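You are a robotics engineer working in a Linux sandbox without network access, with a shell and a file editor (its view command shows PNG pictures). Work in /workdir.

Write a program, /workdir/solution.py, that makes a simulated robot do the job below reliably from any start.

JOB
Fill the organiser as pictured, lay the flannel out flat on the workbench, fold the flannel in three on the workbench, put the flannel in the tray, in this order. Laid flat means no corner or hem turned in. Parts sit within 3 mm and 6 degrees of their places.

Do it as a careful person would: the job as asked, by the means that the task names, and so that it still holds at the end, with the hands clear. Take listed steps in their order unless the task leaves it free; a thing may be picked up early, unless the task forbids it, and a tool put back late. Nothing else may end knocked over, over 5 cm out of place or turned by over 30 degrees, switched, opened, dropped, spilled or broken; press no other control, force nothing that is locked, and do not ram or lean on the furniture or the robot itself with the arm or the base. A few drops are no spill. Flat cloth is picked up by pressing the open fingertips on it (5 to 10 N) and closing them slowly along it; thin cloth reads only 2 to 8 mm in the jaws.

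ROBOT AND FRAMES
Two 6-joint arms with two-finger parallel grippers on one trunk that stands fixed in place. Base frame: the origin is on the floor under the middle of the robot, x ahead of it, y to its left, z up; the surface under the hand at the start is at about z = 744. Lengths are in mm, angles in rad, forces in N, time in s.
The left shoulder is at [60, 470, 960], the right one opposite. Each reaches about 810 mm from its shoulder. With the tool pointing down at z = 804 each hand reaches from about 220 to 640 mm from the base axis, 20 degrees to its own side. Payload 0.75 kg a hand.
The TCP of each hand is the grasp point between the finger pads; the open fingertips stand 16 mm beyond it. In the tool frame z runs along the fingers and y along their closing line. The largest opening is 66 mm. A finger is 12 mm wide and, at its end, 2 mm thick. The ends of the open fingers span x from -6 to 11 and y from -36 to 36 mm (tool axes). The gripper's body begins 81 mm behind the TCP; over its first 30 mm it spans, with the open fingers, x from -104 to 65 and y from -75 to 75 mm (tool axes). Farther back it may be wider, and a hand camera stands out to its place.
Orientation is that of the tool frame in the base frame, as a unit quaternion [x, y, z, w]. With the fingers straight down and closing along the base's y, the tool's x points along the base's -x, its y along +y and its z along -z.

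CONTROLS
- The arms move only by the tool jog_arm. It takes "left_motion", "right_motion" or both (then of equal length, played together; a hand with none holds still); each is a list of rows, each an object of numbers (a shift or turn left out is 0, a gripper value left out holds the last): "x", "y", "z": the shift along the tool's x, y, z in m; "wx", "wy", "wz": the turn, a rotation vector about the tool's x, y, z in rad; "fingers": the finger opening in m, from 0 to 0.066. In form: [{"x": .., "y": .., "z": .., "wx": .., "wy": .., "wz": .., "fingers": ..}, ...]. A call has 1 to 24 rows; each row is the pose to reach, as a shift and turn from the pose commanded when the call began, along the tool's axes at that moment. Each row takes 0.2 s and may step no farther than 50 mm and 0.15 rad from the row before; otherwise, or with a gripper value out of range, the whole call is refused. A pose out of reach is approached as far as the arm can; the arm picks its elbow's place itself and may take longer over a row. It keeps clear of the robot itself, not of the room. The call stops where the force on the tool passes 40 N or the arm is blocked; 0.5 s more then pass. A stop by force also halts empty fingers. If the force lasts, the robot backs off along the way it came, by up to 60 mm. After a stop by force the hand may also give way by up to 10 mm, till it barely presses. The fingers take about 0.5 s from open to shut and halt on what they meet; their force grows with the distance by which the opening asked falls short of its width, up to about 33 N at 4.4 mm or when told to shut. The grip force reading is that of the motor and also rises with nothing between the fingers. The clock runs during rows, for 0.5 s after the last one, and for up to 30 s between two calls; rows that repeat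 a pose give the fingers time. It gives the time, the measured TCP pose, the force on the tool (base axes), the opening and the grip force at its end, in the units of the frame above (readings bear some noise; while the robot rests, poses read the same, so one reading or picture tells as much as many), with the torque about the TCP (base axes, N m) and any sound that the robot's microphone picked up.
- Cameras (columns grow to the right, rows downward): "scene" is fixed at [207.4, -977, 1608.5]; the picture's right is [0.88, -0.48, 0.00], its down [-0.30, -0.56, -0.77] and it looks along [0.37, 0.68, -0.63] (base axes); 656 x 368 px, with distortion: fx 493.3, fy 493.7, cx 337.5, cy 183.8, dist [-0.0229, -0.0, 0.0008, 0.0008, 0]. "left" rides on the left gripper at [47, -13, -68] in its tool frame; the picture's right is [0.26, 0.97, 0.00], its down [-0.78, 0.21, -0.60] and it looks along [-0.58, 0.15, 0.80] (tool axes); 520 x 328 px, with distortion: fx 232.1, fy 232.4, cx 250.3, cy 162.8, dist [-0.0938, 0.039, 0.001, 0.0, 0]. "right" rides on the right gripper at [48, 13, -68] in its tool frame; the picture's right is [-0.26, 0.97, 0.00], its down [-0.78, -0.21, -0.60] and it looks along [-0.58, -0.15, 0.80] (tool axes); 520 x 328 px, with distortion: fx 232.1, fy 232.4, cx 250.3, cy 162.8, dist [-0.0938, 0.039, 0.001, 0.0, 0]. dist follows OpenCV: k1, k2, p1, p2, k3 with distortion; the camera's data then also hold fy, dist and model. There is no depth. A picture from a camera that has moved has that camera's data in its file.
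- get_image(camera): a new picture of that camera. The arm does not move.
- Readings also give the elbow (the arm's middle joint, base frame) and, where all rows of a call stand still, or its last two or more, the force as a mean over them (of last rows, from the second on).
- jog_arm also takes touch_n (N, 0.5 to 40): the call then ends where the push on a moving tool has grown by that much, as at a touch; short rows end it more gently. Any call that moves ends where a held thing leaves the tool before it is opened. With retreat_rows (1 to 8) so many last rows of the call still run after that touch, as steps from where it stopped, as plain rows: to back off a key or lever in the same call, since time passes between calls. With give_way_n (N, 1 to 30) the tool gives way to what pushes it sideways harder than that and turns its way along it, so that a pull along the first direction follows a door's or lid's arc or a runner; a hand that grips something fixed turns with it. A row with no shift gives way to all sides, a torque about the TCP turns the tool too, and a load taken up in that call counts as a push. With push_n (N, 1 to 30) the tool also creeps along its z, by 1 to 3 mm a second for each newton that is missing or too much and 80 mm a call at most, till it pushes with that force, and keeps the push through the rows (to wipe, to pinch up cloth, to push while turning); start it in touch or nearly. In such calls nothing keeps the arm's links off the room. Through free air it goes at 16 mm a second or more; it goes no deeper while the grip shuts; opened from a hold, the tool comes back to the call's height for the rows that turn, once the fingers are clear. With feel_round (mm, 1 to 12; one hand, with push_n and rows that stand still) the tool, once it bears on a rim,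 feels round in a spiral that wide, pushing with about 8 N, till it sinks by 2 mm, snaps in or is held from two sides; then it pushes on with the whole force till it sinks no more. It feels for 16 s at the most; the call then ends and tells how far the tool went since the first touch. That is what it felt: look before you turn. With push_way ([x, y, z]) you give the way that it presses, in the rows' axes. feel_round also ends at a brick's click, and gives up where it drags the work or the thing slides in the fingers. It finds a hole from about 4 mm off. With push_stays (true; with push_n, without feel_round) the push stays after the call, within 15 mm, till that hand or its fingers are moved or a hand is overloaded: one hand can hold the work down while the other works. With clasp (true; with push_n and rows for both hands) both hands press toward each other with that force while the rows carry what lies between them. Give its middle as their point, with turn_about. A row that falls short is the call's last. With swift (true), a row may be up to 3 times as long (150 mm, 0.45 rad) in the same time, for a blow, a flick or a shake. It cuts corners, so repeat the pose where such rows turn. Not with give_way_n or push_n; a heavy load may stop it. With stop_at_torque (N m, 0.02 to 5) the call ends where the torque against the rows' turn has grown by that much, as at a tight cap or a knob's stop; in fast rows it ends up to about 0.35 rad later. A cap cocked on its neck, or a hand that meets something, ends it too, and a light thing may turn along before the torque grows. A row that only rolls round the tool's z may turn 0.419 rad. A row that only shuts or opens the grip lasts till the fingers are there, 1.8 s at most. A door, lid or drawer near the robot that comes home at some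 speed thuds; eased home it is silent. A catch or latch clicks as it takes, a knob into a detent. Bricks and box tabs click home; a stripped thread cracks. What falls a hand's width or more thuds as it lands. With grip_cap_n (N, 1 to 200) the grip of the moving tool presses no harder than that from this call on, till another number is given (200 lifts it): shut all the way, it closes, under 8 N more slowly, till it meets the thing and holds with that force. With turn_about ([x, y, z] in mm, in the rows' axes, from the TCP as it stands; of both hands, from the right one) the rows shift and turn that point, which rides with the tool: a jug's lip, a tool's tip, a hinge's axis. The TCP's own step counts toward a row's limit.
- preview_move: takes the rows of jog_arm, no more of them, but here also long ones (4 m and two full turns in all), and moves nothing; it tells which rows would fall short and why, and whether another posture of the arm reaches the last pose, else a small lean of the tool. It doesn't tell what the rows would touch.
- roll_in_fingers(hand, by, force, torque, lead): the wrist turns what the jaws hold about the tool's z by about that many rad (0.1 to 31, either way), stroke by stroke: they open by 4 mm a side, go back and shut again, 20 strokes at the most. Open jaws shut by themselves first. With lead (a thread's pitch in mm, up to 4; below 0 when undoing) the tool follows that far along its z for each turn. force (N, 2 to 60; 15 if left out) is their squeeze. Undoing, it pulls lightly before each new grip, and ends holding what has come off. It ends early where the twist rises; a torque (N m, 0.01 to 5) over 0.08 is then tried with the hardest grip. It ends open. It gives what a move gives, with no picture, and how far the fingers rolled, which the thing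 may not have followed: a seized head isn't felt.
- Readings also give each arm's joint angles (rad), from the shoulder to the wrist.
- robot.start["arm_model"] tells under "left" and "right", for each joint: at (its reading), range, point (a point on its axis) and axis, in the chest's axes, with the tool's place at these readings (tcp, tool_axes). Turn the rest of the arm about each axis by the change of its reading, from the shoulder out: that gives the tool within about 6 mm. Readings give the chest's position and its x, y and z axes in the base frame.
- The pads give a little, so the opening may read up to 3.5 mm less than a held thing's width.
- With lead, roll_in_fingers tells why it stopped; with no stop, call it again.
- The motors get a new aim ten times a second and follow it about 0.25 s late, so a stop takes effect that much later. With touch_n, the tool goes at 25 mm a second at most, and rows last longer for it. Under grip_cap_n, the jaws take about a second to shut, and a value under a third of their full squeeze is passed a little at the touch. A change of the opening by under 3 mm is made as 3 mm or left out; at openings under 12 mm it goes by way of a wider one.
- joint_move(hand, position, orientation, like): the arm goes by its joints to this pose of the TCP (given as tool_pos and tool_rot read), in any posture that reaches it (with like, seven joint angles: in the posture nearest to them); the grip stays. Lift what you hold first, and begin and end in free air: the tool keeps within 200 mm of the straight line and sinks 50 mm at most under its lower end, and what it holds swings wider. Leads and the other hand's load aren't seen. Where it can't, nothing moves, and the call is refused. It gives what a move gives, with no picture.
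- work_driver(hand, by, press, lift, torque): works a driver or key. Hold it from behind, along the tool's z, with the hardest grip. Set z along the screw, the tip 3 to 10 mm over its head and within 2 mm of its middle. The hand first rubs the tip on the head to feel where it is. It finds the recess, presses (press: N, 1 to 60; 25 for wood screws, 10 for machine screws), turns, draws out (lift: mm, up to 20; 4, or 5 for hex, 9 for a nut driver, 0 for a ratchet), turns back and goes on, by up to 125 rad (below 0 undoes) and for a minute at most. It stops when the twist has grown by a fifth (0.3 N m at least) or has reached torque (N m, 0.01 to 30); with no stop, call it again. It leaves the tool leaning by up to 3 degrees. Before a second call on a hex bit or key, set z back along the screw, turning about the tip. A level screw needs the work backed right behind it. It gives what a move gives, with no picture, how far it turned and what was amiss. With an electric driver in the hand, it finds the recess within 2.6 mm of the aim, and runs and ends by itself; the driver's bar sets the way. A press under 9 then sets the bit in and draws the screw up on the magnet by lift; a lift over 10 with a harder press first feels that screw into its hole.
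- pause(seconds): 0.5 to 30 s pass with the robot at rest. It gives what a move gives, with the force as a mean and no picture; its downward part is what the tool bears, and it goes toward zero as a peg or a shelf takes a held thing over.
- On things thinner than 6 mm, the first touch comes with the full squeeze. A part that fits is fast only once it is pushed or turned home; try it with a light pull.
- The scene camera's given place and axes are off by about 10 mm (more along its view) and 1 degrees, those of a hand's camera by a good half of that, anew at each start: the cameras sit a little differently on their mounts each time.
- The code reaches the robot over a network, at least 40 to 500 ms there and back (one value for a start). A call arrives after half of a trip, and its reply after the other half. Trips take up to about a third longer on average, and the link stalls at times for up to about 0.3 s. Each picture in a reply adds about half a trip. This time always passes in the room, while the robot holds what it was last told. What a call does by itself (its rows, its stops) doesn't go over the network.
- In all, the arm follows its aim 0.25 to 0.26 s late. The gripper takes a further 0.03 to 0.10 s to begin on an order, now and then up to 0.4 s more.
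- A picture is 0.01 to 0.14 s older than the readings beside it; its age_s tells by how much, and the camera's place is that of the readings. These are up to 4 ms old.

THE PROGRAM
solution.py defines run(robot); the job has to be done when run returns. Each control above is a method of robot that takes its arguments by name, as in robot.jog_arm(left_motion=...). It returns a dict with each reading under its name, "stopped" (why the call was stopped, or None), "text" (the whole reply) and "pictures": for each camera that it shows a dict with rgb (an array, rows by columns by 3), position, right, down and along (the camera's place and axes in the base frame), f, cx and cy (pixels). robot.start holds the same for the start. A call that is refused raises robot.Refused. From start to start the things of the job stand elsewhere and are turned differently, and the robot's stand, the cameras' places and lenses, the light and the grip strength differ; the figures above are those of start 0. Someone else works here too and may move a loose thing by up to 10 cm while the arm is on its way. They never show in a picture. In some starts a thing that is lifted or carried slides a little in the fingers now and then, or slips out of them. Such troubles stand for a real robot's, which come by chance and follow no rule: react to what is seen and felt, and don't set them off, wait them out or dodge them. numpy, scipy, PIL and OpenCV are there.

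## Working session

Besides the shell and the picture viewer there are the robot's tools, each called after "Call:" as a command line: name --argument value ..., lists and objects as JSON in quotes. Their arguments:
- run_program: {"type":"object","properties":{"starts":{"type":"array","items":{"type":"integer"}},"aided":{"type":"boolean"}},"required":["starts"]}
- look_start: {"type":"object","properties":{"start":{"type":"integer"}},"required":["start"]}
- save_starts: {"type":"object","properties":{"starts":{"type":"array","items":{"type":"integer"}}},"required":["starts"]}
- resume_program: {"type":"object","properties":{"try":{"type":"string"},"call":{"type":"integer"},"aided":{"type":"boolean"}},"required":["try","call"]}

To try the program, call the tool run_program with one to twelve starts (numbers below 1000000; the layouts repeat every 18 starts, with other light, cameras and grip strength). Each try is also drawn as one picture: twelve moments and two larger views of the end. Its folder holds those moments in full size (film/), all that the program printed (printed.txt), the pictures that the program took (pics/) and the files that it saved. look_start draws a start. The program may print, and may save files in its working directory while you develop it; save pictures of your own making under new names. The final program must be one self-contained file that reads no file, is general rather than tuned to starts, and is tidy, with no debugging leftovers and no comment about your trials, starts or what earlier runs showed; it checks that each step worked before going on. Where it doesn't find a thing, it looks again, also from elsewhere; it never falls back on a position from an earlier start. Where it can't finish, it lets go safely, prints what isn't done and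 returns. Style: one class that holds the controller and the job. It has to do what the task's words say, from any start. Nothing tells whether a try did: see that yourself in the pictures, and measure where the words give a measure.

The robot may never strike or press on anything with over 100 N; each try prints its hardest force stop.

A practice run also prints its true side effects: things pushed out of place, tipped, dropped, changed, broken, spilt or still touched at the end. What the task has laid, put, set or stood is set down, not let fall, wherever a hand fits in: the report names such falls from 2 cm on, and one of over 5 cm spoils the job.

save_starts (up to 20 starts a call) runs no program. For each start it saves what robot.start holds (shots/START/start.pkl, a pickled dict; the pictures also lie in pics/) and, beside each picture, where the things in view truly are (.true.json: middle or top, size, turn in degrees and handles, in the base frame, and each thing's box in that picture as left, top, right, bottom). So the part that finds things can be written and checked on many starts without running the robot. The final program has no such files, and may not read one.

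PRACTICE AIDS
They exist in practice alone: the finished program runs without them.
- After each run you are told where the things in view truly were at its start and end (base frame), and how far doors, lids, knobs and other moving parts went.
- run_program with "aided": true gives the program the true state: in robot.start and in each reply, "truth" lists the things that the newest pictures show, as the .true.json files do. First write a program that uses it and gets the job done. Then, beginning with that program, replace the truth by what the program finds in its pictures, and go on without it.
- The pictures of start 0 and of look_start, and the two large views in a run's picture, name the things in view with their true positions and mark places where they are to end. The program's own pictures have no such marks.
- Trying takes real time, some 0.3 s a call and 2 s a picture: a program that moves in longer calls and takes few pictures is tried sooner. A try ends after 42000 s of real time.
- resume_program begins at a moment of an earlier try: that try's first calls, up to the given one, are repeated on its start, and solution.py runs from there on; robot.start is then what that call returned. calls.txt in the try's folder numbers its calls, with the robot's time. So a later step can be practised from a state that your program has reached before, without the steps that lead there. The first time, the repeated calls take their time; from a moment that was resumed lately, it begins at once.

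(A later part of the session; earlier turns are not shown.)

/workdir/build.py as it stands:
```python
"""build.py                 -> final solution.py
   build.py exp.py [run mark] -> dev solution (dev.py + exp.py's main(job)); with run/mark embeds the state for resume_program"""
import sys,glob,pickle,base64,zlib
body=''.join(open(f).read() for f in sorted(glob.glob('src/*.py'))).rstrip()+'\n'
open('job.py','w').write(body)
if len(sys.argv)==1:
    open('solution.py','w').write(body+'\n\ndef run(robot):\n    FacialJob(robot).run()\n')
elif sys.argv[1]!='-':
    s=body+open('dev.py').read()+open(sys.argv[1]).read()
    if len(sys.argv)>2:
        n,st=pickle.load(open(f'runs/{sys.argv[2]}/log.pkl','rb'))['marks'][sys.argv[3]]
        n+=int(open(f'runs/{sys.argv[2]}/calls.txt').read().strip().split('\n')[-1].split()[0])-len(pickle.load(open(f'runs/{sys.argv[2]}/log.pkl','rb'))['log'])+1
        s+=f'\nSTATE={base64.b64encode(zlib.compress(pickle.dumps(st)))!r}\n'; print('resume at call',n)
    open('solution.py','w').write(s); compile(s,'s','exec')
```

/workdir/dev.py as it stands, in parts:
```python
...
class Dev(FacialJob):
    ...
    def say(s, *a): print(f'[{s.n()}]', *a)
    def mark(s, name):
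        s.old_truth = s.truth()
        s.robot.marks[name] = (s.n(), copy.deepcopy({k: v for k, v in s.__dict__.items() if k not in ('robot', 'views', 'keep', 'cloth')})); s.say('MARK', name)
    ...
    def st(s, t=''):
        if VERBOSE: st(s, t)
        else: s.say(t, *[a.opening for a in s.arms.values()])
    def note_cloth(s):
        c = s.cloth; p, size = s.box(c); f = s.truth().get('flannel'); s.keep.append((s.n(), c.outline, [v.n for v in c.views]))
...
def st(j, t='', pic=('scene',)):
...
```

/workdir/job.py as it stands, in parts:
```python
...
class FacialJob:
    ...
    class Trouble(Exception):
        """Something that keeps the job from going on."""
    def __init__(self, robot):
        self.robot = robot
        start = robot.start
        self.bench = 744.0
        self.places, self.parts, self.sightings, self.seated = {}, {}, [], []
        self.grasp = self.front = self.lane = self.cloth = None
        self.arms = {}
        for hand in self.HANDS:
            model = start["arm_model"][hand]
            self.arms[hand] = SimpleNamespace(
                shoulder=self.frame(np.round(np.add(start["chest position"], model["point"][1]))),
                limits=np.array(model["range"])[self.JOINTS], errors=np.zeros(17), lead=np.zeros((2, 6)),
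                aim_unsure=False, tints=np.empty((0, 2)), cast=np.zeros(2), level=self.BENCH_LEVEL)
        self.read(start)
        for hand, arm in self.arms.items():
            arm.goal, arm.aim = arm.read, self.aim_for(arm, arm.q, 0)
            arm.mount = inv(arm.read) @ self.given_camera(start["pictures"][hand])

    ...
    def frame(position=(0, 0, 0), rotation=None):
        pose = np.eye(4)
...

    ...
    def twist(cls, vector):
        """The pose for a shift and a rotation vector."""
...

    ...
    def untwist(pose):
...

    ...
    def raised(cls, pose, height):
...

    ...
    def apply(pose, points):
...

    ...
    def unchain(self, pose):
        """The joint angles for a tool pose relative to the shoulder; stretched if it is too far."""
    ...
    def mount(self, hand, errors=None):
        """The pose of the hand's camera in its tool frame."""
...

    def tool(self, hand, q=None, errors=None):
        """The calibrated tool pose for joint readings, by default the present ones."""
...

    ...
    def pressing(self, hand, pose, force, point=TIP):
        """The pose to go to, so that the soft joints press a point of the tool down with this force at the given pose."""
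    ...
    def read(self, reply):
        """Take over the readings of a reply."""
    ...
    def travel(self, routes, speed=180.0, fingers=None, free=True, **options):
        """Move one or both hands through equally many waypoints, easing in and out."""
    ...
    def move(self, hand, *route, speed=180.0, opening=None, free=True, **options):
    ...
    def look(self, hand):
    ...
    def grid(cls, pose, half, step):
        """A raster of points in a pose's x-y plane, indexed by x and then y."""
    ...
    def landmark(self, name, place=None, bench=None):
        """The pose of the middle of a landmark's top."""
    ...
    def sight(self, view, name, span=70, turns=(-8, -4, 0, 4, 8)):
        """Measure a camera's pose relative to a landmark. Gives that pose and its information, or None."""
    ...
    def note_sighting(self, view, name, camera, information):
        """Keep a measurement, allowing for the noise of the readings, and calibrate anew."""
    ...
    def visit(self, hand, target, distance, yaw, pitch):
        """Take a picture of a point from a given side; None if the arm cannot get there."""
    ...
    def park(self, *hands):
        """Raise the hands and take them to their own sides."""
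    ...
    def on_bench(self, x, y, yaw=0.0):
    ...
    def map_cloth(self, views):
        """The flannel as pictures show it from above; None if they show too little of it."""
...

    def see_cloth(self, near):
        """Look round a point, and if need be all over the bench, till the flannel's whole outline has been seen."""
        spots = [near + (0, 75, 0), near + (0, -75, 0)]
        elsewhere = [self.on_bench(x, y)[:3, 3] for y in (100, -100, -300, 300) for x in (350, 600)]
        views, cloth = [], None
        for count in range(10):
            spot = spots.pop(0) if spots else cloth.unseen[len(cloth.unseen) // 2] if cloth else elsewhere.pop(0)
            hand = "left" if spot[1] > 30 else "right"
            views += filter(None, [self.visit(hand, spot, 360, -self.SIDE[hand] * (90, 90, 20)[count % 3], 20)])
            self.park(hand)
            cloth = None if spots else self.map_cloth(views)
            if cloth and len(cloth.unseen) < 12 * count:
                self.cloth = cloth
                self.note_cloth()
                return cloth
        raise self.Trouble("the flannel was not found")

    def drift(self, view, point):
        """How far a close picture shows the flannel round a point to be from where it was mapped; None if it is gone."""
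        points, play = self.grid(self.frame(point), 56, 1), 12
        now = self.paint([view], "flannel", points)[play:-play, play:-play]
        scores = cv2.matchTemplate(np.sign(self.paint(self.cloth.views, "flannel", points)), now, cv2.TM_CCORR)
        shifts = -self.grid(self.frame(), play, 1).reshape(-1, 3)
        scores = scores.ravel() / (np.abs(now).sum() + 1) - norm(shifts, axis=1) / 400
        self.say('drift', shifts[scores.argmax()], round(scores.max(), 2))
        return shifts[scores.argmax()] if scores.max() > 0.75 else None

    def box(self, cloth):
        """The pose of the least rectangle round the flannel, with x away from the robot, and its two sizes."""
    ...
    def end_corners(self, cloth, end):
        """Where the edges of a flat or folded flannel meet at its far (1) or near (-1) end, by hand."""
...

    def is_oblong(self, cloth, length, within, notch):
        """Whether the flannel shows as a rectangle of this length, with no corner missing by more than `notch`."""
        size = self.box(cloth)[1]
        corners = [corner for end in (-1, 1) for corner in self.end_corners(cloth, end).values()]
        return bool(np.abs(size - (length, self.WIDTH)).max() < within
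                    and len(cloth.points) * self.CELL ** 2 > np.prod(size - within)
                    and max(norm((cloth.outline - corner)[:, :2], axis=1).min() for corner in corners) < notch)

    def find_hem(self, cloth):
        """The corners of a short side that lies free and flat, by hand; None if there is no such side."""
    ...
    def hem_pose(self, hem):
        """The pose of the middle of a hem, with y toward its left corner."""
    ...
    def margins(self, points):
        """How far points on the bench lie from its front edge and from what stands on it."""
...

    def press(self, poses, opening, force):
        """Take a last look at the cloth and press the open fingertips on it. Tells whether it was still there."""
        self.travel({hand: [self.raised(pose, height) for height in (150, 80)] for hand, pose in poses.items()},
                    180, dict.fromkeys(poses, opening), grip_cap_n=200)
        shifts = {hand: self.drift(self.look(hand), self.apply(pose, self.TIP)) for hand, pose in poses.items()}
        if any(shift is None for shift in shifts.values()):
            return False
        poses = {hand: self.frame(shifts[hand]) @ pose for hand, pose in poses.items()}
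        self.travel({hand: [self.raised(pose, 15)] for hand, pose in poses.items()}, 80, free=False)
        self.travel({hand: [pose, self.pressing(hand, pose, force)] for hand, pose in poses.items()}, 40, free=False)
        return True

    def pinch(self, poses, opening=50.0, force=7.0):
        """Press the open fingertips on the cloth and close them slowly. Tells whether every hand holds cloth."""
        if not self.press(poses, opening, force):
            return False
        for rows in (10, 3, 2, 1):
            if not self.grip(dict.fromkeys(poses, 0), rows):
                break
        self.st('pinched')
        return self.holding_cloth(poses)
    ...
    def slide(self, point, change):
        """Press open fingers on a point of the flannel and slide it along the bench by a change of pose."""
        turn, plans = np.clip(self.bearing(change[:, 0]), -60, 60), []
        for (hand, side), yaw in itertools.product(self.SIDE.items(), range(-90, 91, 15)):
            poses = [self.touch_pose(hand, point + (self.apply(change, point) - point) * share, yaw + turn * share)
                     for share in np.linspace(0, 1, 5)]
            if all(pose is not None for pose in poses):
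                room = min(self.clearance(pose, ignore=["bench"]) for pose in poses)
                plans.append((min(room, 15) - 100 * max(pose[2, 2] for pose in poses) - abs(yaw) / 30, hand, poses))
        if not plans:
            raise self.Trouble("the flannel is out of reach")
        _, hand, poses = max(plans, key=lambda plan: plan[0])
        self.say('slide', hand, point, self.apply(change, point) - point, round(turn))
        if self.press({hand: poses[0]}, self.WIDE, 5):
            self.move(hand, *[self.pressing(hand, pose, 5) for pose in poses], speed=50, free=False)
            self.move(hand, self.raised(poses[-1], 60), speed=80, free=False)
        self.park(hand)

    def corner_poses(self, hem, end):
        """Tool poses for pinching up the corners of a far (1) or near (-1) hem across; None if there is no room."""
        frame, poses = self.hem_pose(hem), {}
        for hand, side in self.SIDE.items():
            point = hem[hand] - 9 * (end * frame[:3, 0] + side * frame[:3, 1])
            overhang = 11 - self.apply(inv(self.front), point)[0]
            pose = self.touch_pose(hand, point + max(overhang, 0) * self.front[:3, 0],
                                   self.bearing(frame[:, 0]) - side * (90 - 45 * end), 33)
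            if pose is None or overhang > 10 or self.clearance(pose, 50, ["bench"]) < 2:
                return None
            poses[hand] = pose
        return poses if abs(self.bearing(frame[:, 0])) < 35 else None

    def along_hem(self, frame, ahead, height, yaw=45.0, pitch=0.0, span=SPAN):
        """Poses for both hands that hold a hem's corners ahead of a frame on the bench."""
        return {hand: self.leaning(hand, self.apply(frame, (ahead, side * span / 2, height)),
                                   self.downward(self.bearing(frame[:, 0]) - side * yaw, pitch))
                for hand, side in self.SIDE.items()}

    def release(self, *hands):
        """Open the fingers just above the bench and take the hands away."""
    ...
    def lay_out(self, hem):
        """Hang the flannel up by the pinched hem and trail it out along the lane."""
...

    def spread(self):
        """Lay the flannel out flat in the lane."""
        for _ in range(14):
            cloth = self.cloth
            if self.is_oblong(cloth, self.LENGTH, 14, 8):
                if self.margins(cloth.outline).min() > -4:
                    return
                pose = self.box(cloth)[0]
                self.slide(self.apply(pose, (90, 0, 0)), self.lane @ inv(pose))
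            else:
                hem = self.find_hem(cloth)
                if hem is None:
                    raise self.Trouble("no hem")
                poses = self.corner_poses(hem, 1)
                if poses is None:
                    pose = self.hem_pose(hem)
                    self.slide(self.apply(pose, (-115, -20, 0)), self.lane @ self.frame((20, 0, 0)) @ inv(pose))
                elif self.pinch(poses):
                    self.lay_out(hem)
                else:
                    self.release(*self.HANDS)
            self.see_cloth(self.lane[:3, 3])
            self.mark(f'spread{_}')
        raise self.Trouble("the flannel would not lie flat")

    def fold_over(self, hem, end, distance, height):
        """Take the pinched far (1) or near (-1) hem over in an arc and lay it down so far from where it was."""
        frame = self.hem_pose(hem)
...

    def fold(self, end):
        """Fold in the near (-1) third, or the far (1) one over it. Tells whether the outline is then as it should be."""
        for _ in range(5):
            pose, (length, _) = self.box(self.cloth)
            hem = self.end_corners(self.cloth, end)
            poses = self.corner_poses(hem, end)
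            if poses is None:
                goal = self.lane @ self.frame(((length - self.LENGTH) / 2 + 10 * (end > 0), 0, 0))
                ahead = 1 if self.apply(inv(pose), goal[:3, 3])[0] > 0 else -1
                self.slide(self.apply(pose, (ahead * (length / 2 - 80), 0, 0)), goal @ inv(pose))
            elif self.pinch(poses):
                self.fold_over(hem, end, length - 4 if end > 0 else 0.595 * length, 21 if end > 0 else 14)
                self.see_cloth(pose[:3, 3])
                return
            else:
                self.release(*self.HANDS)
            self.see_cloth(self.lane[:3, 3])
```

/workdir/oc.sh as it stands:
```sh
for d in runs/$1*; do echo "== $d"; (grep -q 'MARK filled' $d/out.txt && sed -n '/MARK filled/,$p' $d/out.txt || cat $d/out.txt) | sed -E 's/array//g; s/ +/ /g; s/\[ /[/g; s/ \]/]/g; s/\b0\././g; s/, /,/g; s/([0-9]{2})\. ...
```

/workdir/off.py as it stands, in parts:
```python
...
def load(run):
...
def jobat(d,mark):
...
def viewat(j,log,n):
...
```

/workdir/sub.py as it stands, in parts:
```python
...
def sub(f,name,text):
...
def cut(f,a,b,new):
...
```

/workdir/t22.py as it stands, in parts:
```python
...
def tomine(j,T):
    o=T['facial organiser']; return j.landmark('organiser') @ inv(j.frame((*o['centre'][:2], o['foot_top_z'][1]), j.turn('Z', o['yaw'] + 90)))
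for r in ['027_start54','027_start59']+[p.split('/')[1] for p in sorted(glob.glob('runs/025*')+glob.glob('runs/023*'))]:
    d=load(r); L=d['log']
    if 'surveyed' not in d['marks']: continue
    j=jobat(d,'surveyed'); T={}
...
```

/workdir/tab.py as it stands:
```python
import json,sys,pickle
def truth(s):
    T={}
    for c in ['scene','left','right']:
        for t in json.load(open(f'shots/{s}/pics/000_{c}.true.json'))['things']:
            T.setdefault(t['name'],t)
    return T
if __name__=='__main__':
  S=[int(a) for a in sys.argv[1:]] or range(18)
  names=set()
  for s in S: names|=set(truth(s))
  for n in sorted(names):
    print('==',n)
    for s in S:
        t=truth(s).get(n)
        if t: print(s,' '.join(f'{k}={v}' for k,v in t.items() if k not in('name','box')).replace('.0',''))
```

View /workdir/tmp/a.png

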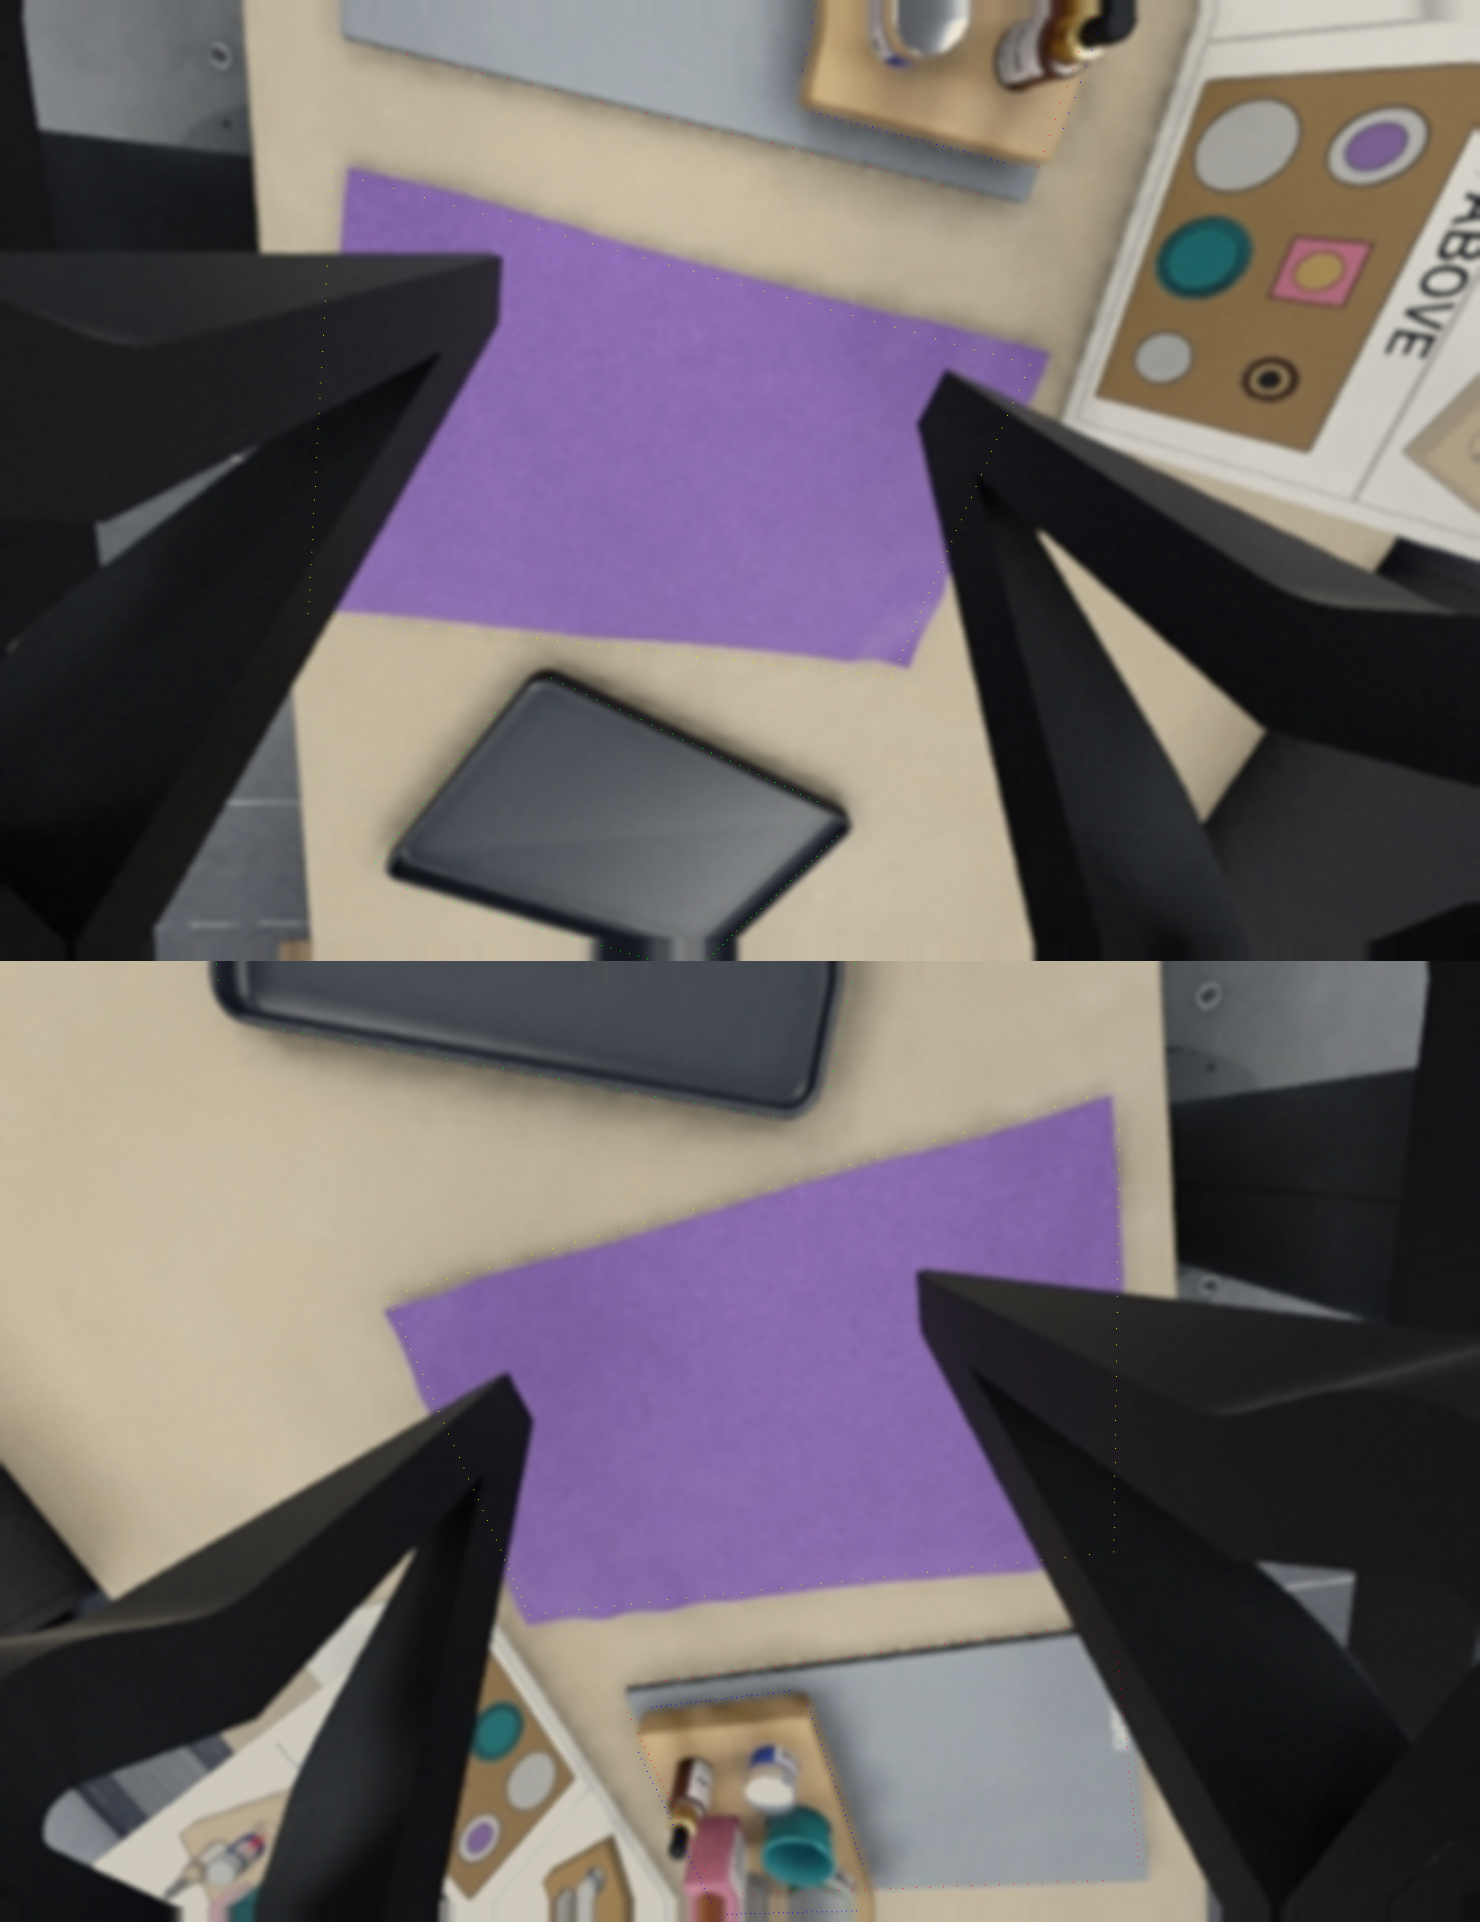

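```bash
cd /workdir && cat > t23.py <<'E'
from off import *
np.set_printoptions(precision=2)
def rep(j,t):
    print(t,j.places['organiser'],j.places['tray'],round(j.bench,1))
    for h in j.HANDS:
        e=j.arms[h].errors; print('  ',h,np.degrees(e[:6]),e[6:9],np.degrees(e[9:12]),e[12:15],np.degrees(e[15:]))
    print('   res',[s.hand[0]+s.name[0]+str(round(float(norm(s.weight@j.untwist(inv(s.camera)@inv(j.landmark(s.name))@j.tool(s.hand,s.q)@j.mount(s.hand)))),1)) for s in j.sightings if s.name!='fingers'])
for r,ns in [('027_start54',(312,315,318)),('027_start59',None)]:
    d=load(r); L=d['log']; j=jobat(d,'surveyed'); rep(j,'before')
    for s in j.sightings:
        if s.hand=='right' and s.name!='fingers':
            C=inv(s.weight.T@s.weight); p=inv(s.camera)[:3,3]; J=np.c_[np.eye(3),-np.cross(np.eye(3),p)]; R=s.camera[:3,:3]
            print(s.name,s.camera[:3,3].round(),'sd of landmark',np.sqrt(np.diag(R@J@C@J.T@R.T)),np.degrees(np.sqrt(np.diag(R@C[3:,3:]@R.T))))
    for n in d['keep'][0][2]:
        v=viewat(j,L,n); s=j.sight(v,'tray'); print(n,v.hand,s is not None)
        if s: j.note_sighting(v,'tray',*s)
    rep(j,'after')
E
python3 t23.py
```

```text
before [536.47 307.96   3.17] [ 493.35 -305.2   -24.22] 737.1
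   left [ 0.52  0.11  0.34  1.18 -0.77  2.74] [0.58 5.9  0.99] [ 0.15 -0.21 -0.01] [-0.03  0.02  0.  ] [ 0.07 -0.32]
   right [-0.59 -0.42  0.19  3.03 -2.25  2.23] [ 0.38  1.07 -5.99] [0.11 0.23 0.21] [0.01 0.01 0.04] [0.15 0.07]
   res ['lo1.7', 'lo1.9', 'lo1.0', 'lo2.5', 'lo1.2', 'lo1.6', 'rt4.0', 'rt0.8', 'rt2.7', 'rt2.0', 'ro3.0', 'ro3.1']
tray [-77. -37. 361.] sd of landmark [1.01 0.97 0.99] [0.77 0.64 0.23]
tray [ 18.  43. 357.] sd of landmark [1.38 0.94 0.96] [0.96 0.88 0.28]
tray [-210. -103.  282.] sd of landmark [0.86 0.92 1.38] [0.66 0.37 0.28]
tray [ -1. -71. 341.] sd of landmark [1.43 0.88 0.88] [0.72 0.97 0.28]
organiser [-304. -252.  276.] sd of landmark [1.09 1.07 1.09] [0.2  0.21 0.2 ]
organiser [ -97. -355.  213.] sd of landmark [0.93 1.01 0.96] [0.17 0.19 0.16]
312 left True
315 right False
318 right True
after [536.2  307.6    3.05] [ 494.29 -303.92  -24.28] 737.2
   left [ 0.45  0.15  0.32  1.13 -0.79  2.79] [0.6  5.91 0.99] [ 0.15 -0.21 -0.01] [-0.04  0.39  0.8 ] [ 0.14 -0.3 ]
   right [-0.57 -0.27  0.08  3.17 -2.29  2.36] [ 0.37  1.07 -6.01] [0.11 0.24 0.21] [ 0.02 -0.42 -0.82] [ 0.16 -0.12]
   res ['lo1.7', 'lo1.9', 'lo1.1', 'lo2.8', 'lo1.1', 'lo1.4', 'rt4.0', 'rt1.0', 'rt3.1', 'rt2.1', 'ro2.9', 'ro3.3', 'lt5.3', 'rt1.6']
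before [551.3  458.6   -0.99] [425.74 -91.36   6.58] 742.5
   left [-0.13  0.04  0.14  1.11 -1.59 -1.55] [-3.7  -1.99  5.52] [ 0.39  0.46 -0.53] [-0.44  0.01 -1.34] [-0.15  0.02]
   right [-0.86  0.1   0.59  1.85 -0.79 -2.21] [-3.71  1.22 -1.95] [-0.83  0.15  0.01] [0.37 0.06 1.39] [0.2  0.07]
   res ['lo0.9', 'lo1.0', 'lo1.4', 'lo1.1', 'lo1.0', 'lo1.3', 'rt3.5', 'rt3.0', 'rt2.6', 'rt3.4', 'ro2.2', 'ro2.3']
tray [ -25. -111.  350.] sd of landmark [1.6  0.89 0.98] [0.67 1.2  0.34]
tray [ 30.  54. 353.] sd of landmark [1.2  0.91 0.89] [0.89 0.77 0.22]
tray [-232.   37.  278.] sd of landmark [0.81 0.95 0.97] [0.66 0.28 0.27]
tray [-29. -73. 341.] sd of landmark [1.2  0.92 0.84] [0.67 0.76 0.25]
organiser [-309. -325.  152.] sd of landmark [1.71 1.64 1.21] [0.19 0.24 0.25]
organiser [ -94. -460.  220.] sd of landmark [1.12 1.52 1.21] [0.18 0.21 0.18]
253 left True
256 left True
259 left True
after [551.44 456.31  -1.26] [428.12 -90.71   6.39] 742.1
   left [-0.61  0.04  0.03  1.05 -1.57 -1.74] [-3.68 -1.97  5.52] [ 0.39  0.44 -0.54] [-0.58  1.89 -1.54] [-0.1   0.11]
   right [-0.84  0.52  0.09  1.95 -0.79 -1.98] [-3.72  1.22 -1.96] [-0.82  0.16  0.01] [ 0.58 -1.81  1.52] [ 0.15 -0.07]
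   res ['lo1.4', 'lo1.0', 'lo1.4', 'lo1.6', 'lo1.2', 'lo1.2', 'rt2.6', 'rt3.0', 'rt5.2', 'rt3.4', 'ro2.3', 'ro3.1', 'lt0.9', 'lt4.6', 'lt2.4']
```

```bash
cd /workdir && python3 - <<'E'
from sub import *
sub('70','see_cloth','''
    def see_cloth(self, near, hand="left"):
        """Look round a point, and if need be all over the bench, till the flannel's whole outline has been seen."""
        elsewhere = [self.on_bench(x, y)[:3, 3] for y in (100, -100, -300, 300) for x in (350, 600)]
        views, cloth = [], None
        for count in range(10):
            spot = near if count < 2 else cloth.unseen[len(cloth.unseen) // 2] if cloth else elsewhere.pop(0)
            views += filter(None, [self.visit(hand, spot, 380, self.SIDE[hand] * (-90, -10, 50)[count % 3], 20)])
            cloth = self.map_cloth(views) if count and views else None
            if cloth and len(cloth.unseen) < 12 * count:
                break
        self.park(hand)
        if cloth is None:
            raise self.Trouble("the flannel was not found")
        self.cloth = cloth
        self.note_cloth()
        return cloth
''')
rep('70','self.grid(self.frame(point), 56, 1), 12','self.grid(self.frame(point), 62, 1), 18')
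sub('70','is_oblong','''
    def dent(self, cloth):
        """How far the flannel falls short, at the most, of the straight edges between its four corners."""
        far, near = (self.end_corners(cloth, end) for end in (1, -1))
        corners = np.array([far["left"], far["right"], near["right"], near["left"]])
        edges = np.linspace(corners, np.roll(corners, 1, 0), 20).reshape(-1, 3)
        return max(norm((cloth.points - point)[:, :2], axis=1).min() for point in edges)

    def is_oblong(self, cloth, length, within, dent):
        """Whether the flannel shows as a rectangle of its full width and this length."""
        far, near = (self.end_corners(cloth, end) for end in (1, -1))
        misfits = [norm(far[hand] - near[hand]) - length for hand in self.HANDS]
        misfits += [norm(hem["left"] - hem["right"]) - self.WIDTH for hem in (far, near)]
        self.say('oblong', np.round(misfits), round(self.dent(cloth)))
        return np.abs(misfits).max() < within and self.dent(cloth) < dent
''')
sub('80','press','''
    def press(self, poses, opening, force):
        """Take a last look at the cloth and press the open fingertips on it. Tells whether it was still there."""
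        self.travel({hand: [self.raised(pose, height) for height in (150, 80)] for hand, pose in poses.items()},
                    180, dict.fromkeys(poses, opening), grip_cap_n=200)
        for hand, pose in poses.items():
            shift = self.drift(self.look(hand), self.apply(pose, self.TIP))
            if shift is None:
                return False
            self.arms[hand].drift = self.frame(shift)
        poses = {hand: self.arms[hand].drift @ pose for hand, pose in poses.items()}
        self.travel({hand: [self.raised(pose, 20)] for hand, pose in poses.items()}, 80, free=False)
        for _ in range(2):
            self.travel({hand: [self.pressing(hand, pose, force)] for hand, pose in poses.items()}, 40, free=False)
            self.say('pressed', *[round((self.tool(hand) - pose)[2, 3], 1) for hand, pose in poses.items()])
            for hand, pose in poses.items():
                rise = np.clip((self.tool(hand) - pose)[2, 3], -6, 8)
                poses[hand], self.arms[hand].drift = self.raised(pose, rise), self.raised(self.arms[hand].drift, rise)
        return True
''')
rep('80','''            self.move(hand, *[self.pressing(hand, pose, 5) for pose in poses], speed=50, free=False)
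''','''            poses = [self.arms[hand].drift @ pose for pose in poses]
            self.move(hand, *[self.pressing(hand, pose, 5) for pose in poses], speed=50, free=False)
            self.st('slid')
''')
rep('80','self.apply(frame, (ahead, side * span / 2, height))','self.apply(self.arms[hand].drift @ frame, (ahead, side * span / 2, height))')
rep('05','aim_unsure=False, ','aim_unsure=False, drift=np.eye(4), ')
cut('80','    def corner_poses','    def corner_poses','''    def pull_to(self, pose, length, goal):
        """Slide the flat or folded flannel from a pose to a goal by its leading part, so that it does not buckle."""
        way = self.apply(inv(pose), goal[:3, 3])
        inner = np.array([length / 2 - 65, self.WIDTH / 2 - 65, 1])
        self.slide(self.apply(pose, way / np.abs(way / inner).max(initial=1e-6)), goal @ inv(pose))

''')
sub('80','spread','''
    def spread(self):
        """Lay the flannel out flat in the lane."""
        for _ in range(5):
            cloth = self.cloth
            clear = self.margins(cloth.outline).min() > -4
            if clear and self.is_oblong(cloth, self.LENGTH + 3, 14, 11):
                return
            pose = self.hem_pose(self.end_corners(cloth, 1)) @ self.frame((-self.LENGTH / 2, 0, 0))
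            if cloth.share > 0.75 and self.margins(cloth.outline).min() < 3 and norm((pose - self.lane)[:3, 3]) > 8:
                self.pull_to(pose, self.LENGTH, self.lane)
            else:
                hem = self.find_hem(cloth)
                if hem is None:
                    raise self.Trouble("no hem")
                poses = self.corner_poses(hem, 1)
                if poses is None:
                    pose = self.hem_pose(hem)
                    self.slide(self.apply(pose, (-115, -20, 0)), self.lane @ self.frame((20, 0, 0)) @ inv(pose))
                elif self.pinch(poses):
                    self.lay_out(hem)
                else:
                    self.release(*self.HANDS)
            self.see_cloth(self.lane[:3, 3])
            self.mark(f'spread{_}')
        raise self.Trouble("the flannel would not lie flat")
''')
sub('80','fold','''
    def fold(self, end):
        """Fold in the near (-1) third, or the far (1) one over it. Tells whether the outline is then as it should be."""
        for _ in range(3):
            pose, (length, _) = self.box(self.cloth)
            hem = self.end_corners(self.cloth, end)
            length = norm((self.hem_pose(hem) - self.hem_pose(self.end_corners(self.cloth, -end)))[:3, 3])
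            poses = self.corner_poses(hem, end)
            if poses is None:
                self.pull_to(pose, length, self.lane @ self.frame(((length - self.LENGTH) / 2 + 10 * (end > 0), 0, 0)))
            elif self.pinch(poses):
                self.fold_over(hem, end, length - 4 if end > 0 else 0.595 * length, 21 if end > 0 else 14)
                self.see_cloth(pose[:3, 3])
                return
            else:
                self.release(*self.HANDS)
            self.see_cloth(self.lane[:3, 3])
            self.mark(f'ready{end}')
''')
E
cat > e11.py <<'E'

VERBOSE=True
def main(j):
    for a in j.arms.values(): a.drift=np.eye(4)
    j.see_cloth(j.lane[:3,3])
    j.spread(); j.mark('flat')
    j.fold(-1); j.is_oblong(j.cloth,270,1,1); j.mark('fold1')
    j.fold(1); j.is_oblong(j.cloth,135,1,1); j.mark('fold2')
E
python3 build.py e11.py 027_start54 spread1; head -3 runs/027_start54/calls.txt
```

```text
resume at call 367
1 2.7 s jog_arm
2 5.1 s jog_arm
3 5.3 s get_image
```

Call:
resume_program --try "027_start54" --call 367 --aided true

```text
start 54: the program ran to its end; ended at 862 s after 82 calls; force stops 0; side effects: none; picture: runs/028_start54/film.png
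truly, at the start (base frame, mm): cleanser bottle middle [406.0, 219.0, 789.0], turned -88.0 degrees; rose toner flask middle [407.0, 470.0, 754.0], turned -13.0 degrees; serum dropper bottle middle [331.0, 353.0, 784.0], turned -50.0 degrees; clay mask pot middle [323.0, 291.0, 768.0], turned -88.0 degrees; mask mixing cup middle [337.0, 188.0, 767.0], turned 34.0 degrees; eye balm pot middle [275.0, 372.0, 766.0], turned -168.0 degrees; flannel middle [488.0, 2.0, 755.0], its own corners [[511.0, -90.0, 740.0], [502.0, -19.0, 740.0], [526.0, 185.0, 748.0], [633.0, -32.0, 742.0]], 41% lying open; workbench top [641.0, -41.0, 738.0], turned -88.0 degrees; cloth tray top [488.0, -311.0, 741.0], turned -115.0 degrees; facial kit board middle [437.0, 296.0, 741.0], turned -88.0 degrees
truly, at the end (base frame, mm): cleanser bottle middle [561.0, 367.0, 799.0], turned -87.0 degrees; rose toner flask middle [563.0, 301.0, 797.0], turned -86.0 degrees; serum dropper bottle middle [566.0, 235.0, 794.0], turned -91.0 degrees; clay mask pot middle [501.0, 364.0, 778.0], turned -86.0 degrees; mask mixing cup middle [503.0, 299.0, 777.0], turned -173.0 degrees; eye balm pot middle [506.0, 232.0, 776.0], turned -89.0 degrees; flannel middle [449.0, -2.0, 748.0], its own corners [[494.0, -124.0, 747.0], [488.0, 107.0, 758.0], [389.0, 114.0, 762.0], [386.0, -114.0, 761.0]], 37% lying open; workbench top [641.0, -41.0, 738.0], turned -88.0 degrees; facial kit board middle [438.0, 296.0, 741.0], turned -88.0 degrees; tray middle [488.0, -311.0, 747.0], turned -115.0 degrees; facial organiser middle [533.0, 300.0, 758.0], turned -88.0 degrees
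```

```bash
cd /workdir && bash oc.sh 028; python3 pv.py 028 5 0.6
```

```text
== runs/028_start54
[9] cloth 4 .99 [478 -. .] [398 246] [[-196,-126,3],[-194,122,3],[193,121,7],[192,-116,13]] .99 13
[9] oblong [-3. 1. -9. -1.] 6; MARK flat; drift [-2. -. -.] .99; drift [-8. -2. -.] .98
[15] pressed -.5 1.9
[16] pressed .1 .2
 [call 17] STOPPED stopped in row 9 (left hand): the held thing left the tool; the commanded pose is now the measured one; pinched l [289 107 2.8] o3.4 r [280 -110 5.3] o2.5 [[277,-116,745],[282,103,741],[655,113,744],[647,-131,752]] 1.0 752.0; led l [323 94 47] o3.4 r [313 -93 48] o2.5 [[310,-99,788],[315,89,785],[655,113,744],[647,-131,752]] .95 794.0; led l [362 95 91] o3.2 r [354 -96 91] o2.3 [[350,-105,830],[355,89,829],[655,113,744],[647,-131,752]] .84 843.0; led l [403 95 103] o3.2 r [394 -97 103] o2.3 [[389,-108,842],[396,88,842],[655,113,744],[647,-131,752]] .75 856.0; led l [448 91 88] o3.2 r [439 -96 86] o2.3 [[431,-105,825],[442,83,826],[655,113,744],[647,-131,752]] .73 839.0; led l [490 89 26] o3.2 r [479 -95 27] o2.3 [[471,-103,767],[484,80,764],[655,113,744],[647,-131,752]] .69 775.0
[39] cloth 2 .68 [532 -3. -.5] [269 254] [[-8,-115,11],[-13,119,19],[129,127,7],[128,-117,15]] .69 19
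[39] oblong [-8. -6. 1. 5.] 4; MARK fold1
[39] slide left [465 -. 737] [-111 4.4 .] 1; drift [-. -. -.] 1.0
[43] pressed 8.4
[44] pressed -.6
[46] slid l [355 3.1 14] o66 r [325 -449 277] o65 [[481,-122,747],[493,109,757],[646,114,745],[636,-127,752]] .7 759.0
[53] cloth 2 .7 [517 -1.5 -.7] [277 262] [[-23,-114,10],[-19,117,20],[134,127,8],[132,-114,15]] .7 22; MARK ready1; drift [-1. -1. -.] .99; drift [-3. 3. -.] .98
[58] pressed 2.6 5.5
[59] pressed .2 .0; pinched l [639 105 6.] o3.1 r [633 -99 8.8] o2.9 [[495,-124,747],[504,111,756],[633,94,751],[623,-110,763]] .68 763.0; led l [619 97 33] o2.9 r [613 -91 34] o2.3 [[494,-124,748],[504,111,757],[614,86,778],[604,-98,789]] .63 789.0; led l [564 101 77] o2.9 r [564 -92 85] o2.3 [[494,-124,748],[504,111,757],[558,91,822],[557,-100,840]] .48 840.0; led l [522 100 93] o2.7 r [518 -90 101] o2.3 [[494,-124,748],[504,111,757],[515,90,838],[512,-97,856]] .41 856.0; led l [469 101 75] o2.7 r [463 -89 80] o2.3 [[494,-124,748],[504,111,756],[461,93,819],[457,-94,835]] .38 835.0; led l [417 102 22] o2.7 r [414 -88 27] o2.3 [[494,-124,748],[485,109,759],[408,94,766],[404,-88,781]] .35 782.0
[82] cloth 2 .37 [463 1. .] [140 260] [[44,-118,10],[33,113,21],[-66,118,25],[-65,-110,24]] .37 32
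[82] oblong [1. 3. 11 9.] 5; MARK fold2
28
```

View /workdir/tmp/a.png

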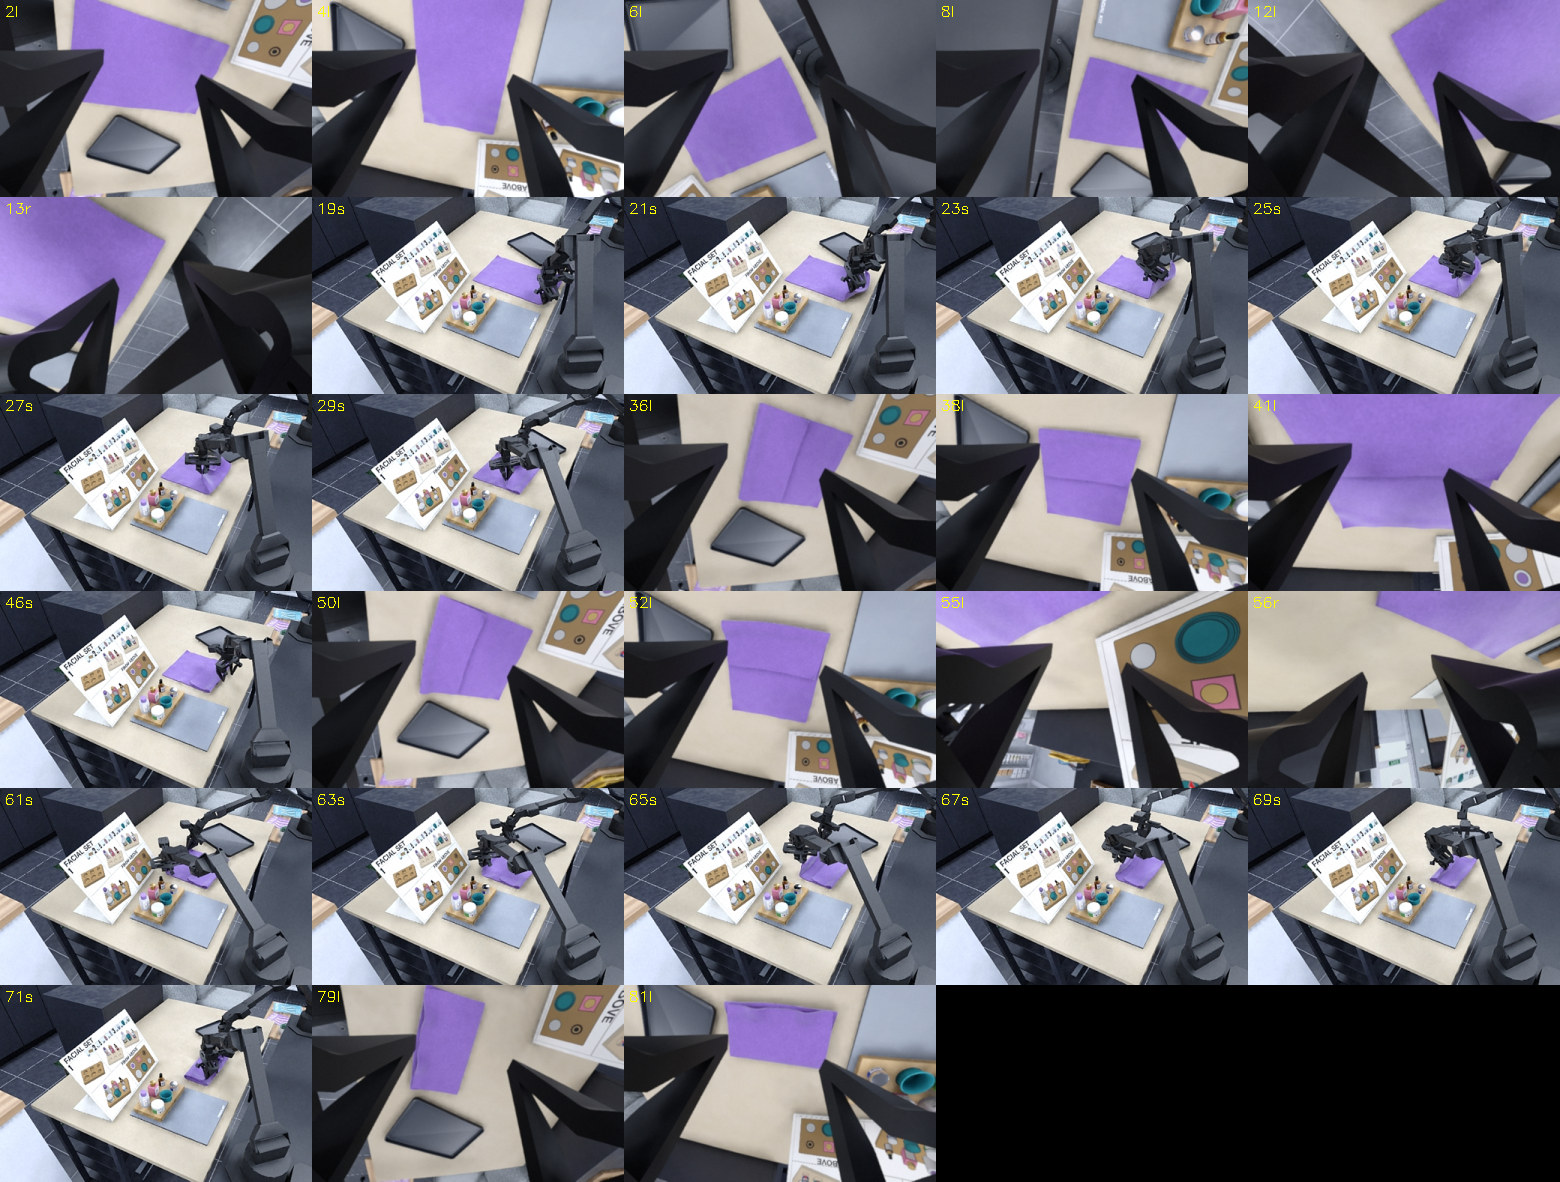

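```bash
cd /workdir && cat > t24.py <<'E'
from off import *
d=load(sys.argv[1]); L=d['log']; j=jobat(d,sys.argv[2]); n0=d['marks'][sys.argv[2]][0]
aim={h:a.aim for h,a in j.arms.items()}
for n in range(n0+1,int(sys.argv[3])):
    r=L[n]
    if r['call'][0]!='jog_arm': continue
    j.read(r); s=f'{n}'
    for h,a in j.arms.items():
        rows=r['call'][1].get(h+'_motion')
        if rows: w=rows[-1]; aim[h]=aim[h]@j.twist(np.array([w['x']*1e3,w['y']*1e3,w['z']*1e3,w['wx'],w['wy'],w['wz']]))
        if r['stopped']: aim[h]=a.read
        if rows or r['stopped']: s+=f" {h[0]} q-cmd {np.round(1e3*(a.q-j.unchain(inv(a.shoulder)@aim[h]))).astype(int)} z{j.apply(j.tool(h),j.TIP)[2]-j.bench:.0f} Fz{a.force[2]:.0f}"
    print(s,'STOP' if r['stopped'] else '', 'REACH' if 'out of reach' in r['text'] else '')
print(L[17]['text'][:400])
E
python3 t24.py 028_start54 flat 62
```

```text
10 l q-cmd [ -2   4   2   5  12 -12] z126 Fz4 r q-cmd [-3  3  9 -1  4  6] z123 Fz5  
11 l q-cmd [-2 15 -4  3  8 -4] z84 Fz5 r q-cmd [-3  6  6 -3  3  4] z83 Fz5  
14 l q-cmd [  0  20 -10   3  11   1] z23 Fz4 r q-cmd [-1 12 -2 -4  5  2] z22 Fz4  
15 l q-cmd [ 1  3 -3  7  3 -3] z2 Fz13 r q-cmd [  3 -10   2  -1   8   5] z5 Fz20  
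16 l q-cmd [ 1  4  1 10  4 -6] z3 Fz15 r q-cmd [ 2 -5  8 -2 -4  4] z5 Fz12  
17 l q-cmd [0 0 0 0 0 0] z3 Fz3 r q-cmd [0 0 0 0 0 0] z5 Fz2 STOP 
18 l q-cmd [-1  0 -1  0 -1  6] z3 Fz2 r q-cmd [ 1  1 -1 -3  0  1] z5 Fz3  
20 l q-cmd [  3 -11  12  -5  -7  12] z47 Fz1 r q-cmd [-1 20  5  3  0 -7] z48 Fz-8  
22 l q-cmd [-3 17 -1  0  3 12] z91 Fz-4 r q-cmd [  2  19  -4  -2   4 -10] z92 Fz-4  
24 l q-cmd [-1  3  5 -2 10 14] z104 Fz-1 r q-cmd [  0   3   3   6  13 -15] z104 Fz0  
26 l q-cmd [  6  -5   7 -15   9  28] z88 Fz2 r q-cmd [ -5  -2   5  15   6 -23] z86 Fz2  
28 l q-cmd [  4  -5  12 -11  -7  15] z27 Fz2 r q-cmd [ -1  -7   9   9  -2 -11] z28 Fz2  
30 l q-cmd [  0  29  -5 -10   5   3] z26 Fz-5 r q-cmd [ 2 -8 14  5  0  1] z27 Fz4  
31 l q-cmd [  0  27  -1 -12   3   3] z26 Fz-5 r q-cmd [ 1 -2  6  5  3 -3] z27 Fz1  
32 l q-cmd [  1  23  23  -7 -14   6] z118 Fz-6 r q-cmd [ 1 32  7  4 -2 -3] z117 Fz-6  
33 l q-cmd [ 12   6   7 -14 -12  20] z278 Fz0 r q-cmd [ -5  14 -11  11   1  -7] z279 Fz2  
34 l q-cmd [ 17   5  10 -14 -12  25] z277 Fz2 r q-cmd [-10  11  -6  13   0 -14] z278 Fz2  
35 l q-cmd [  3 -20  37  -6 -22 -11] z260 Fz-5  
37 l q-cmd [-1 22 -3  3  2  8] z263 Fz6  
39 l q-cmd [  8  -1  12 -17 -10   6] z278 Fz2  
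40 l q-cmd [ -1  24 -16  -3  11   6] z68 Fz-1  
42 l q-cmd [ 0 -6 -4 -2  7  6] z38 Fz4  
43 l q-cmd [ 5 -5  4 -3 -7  6] z11 Fz3  
44 l q-cmd [ 3 15 -8 -4 -1  1] z10 Fz-1  
45 l q-cmd [ 2 29 -9 -1  2  2] z14 Fz-6  
47 l q-cmd [  2  21  20  -1 -15   0] z83 Fz-5  
48 l q-cmd [ 16  15  18 -17 -19  23] z279 Fz-5  
49 l q-cmd [ -2 -16  24  -2 -13  -8] z274 Fz-6  
51 l q-cmd [-2 -5 12  2 -6  8] z256 Fz4  
53 l q-cmd [ 22   6  10 -20 -15  26] z275 Fz1  
54 l q-cmd [  4   2 -12 -18   9  10] z84 Fz3 r q-cmd [ 1  2 -8  4  6  6] z80 Fz5  
57 l q-cmd [  4  -3   9 -14   7  11] z25 Fz5 r q-cmd [-1  2  0 11 10 -6] z18 Fz4  
58 l q-cmd [  3 -12 -27 -15  10  -5] z6 Fz14 r q-cmd [ -2 -20 -21  20  11   4] z9 Fz17  
59 l q-cmd [  2  -8 -44 -16   5 -27] z6 Fz12 r q-cmd [ -2 -18 -25  21  -6  15] z8 Fz10  
60 l q-cmd [-15 -12 -39 -16   6  -2] z6 Fz13 r q-cmd [ 14 -22 -18  23  -4  -5] z9 Fz13  
time_s: 734.5
left_tool_pos: [280.7, 102.5, 757.5]
left_tool_rot: [0.917, 0.399, -0.01, 0.005]
left_contact_force: [0.1, -0.1, 2.6]
left_mean force: [-0.35, 0.03, 9.73]
left_wrist_torque: [0.04, -0.03, -0.05]
left_opening: 5.6
left_grasp_force: 3.0
left_joint angles: [1.019, 0.602, 0.0, 1.773, 0.03, 0.757, -1.325]
left_elbow: [175.2, 282.9, 1172.9]
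right_tool_pos: [277.0, -117.8, 756.0]
right_tool
```

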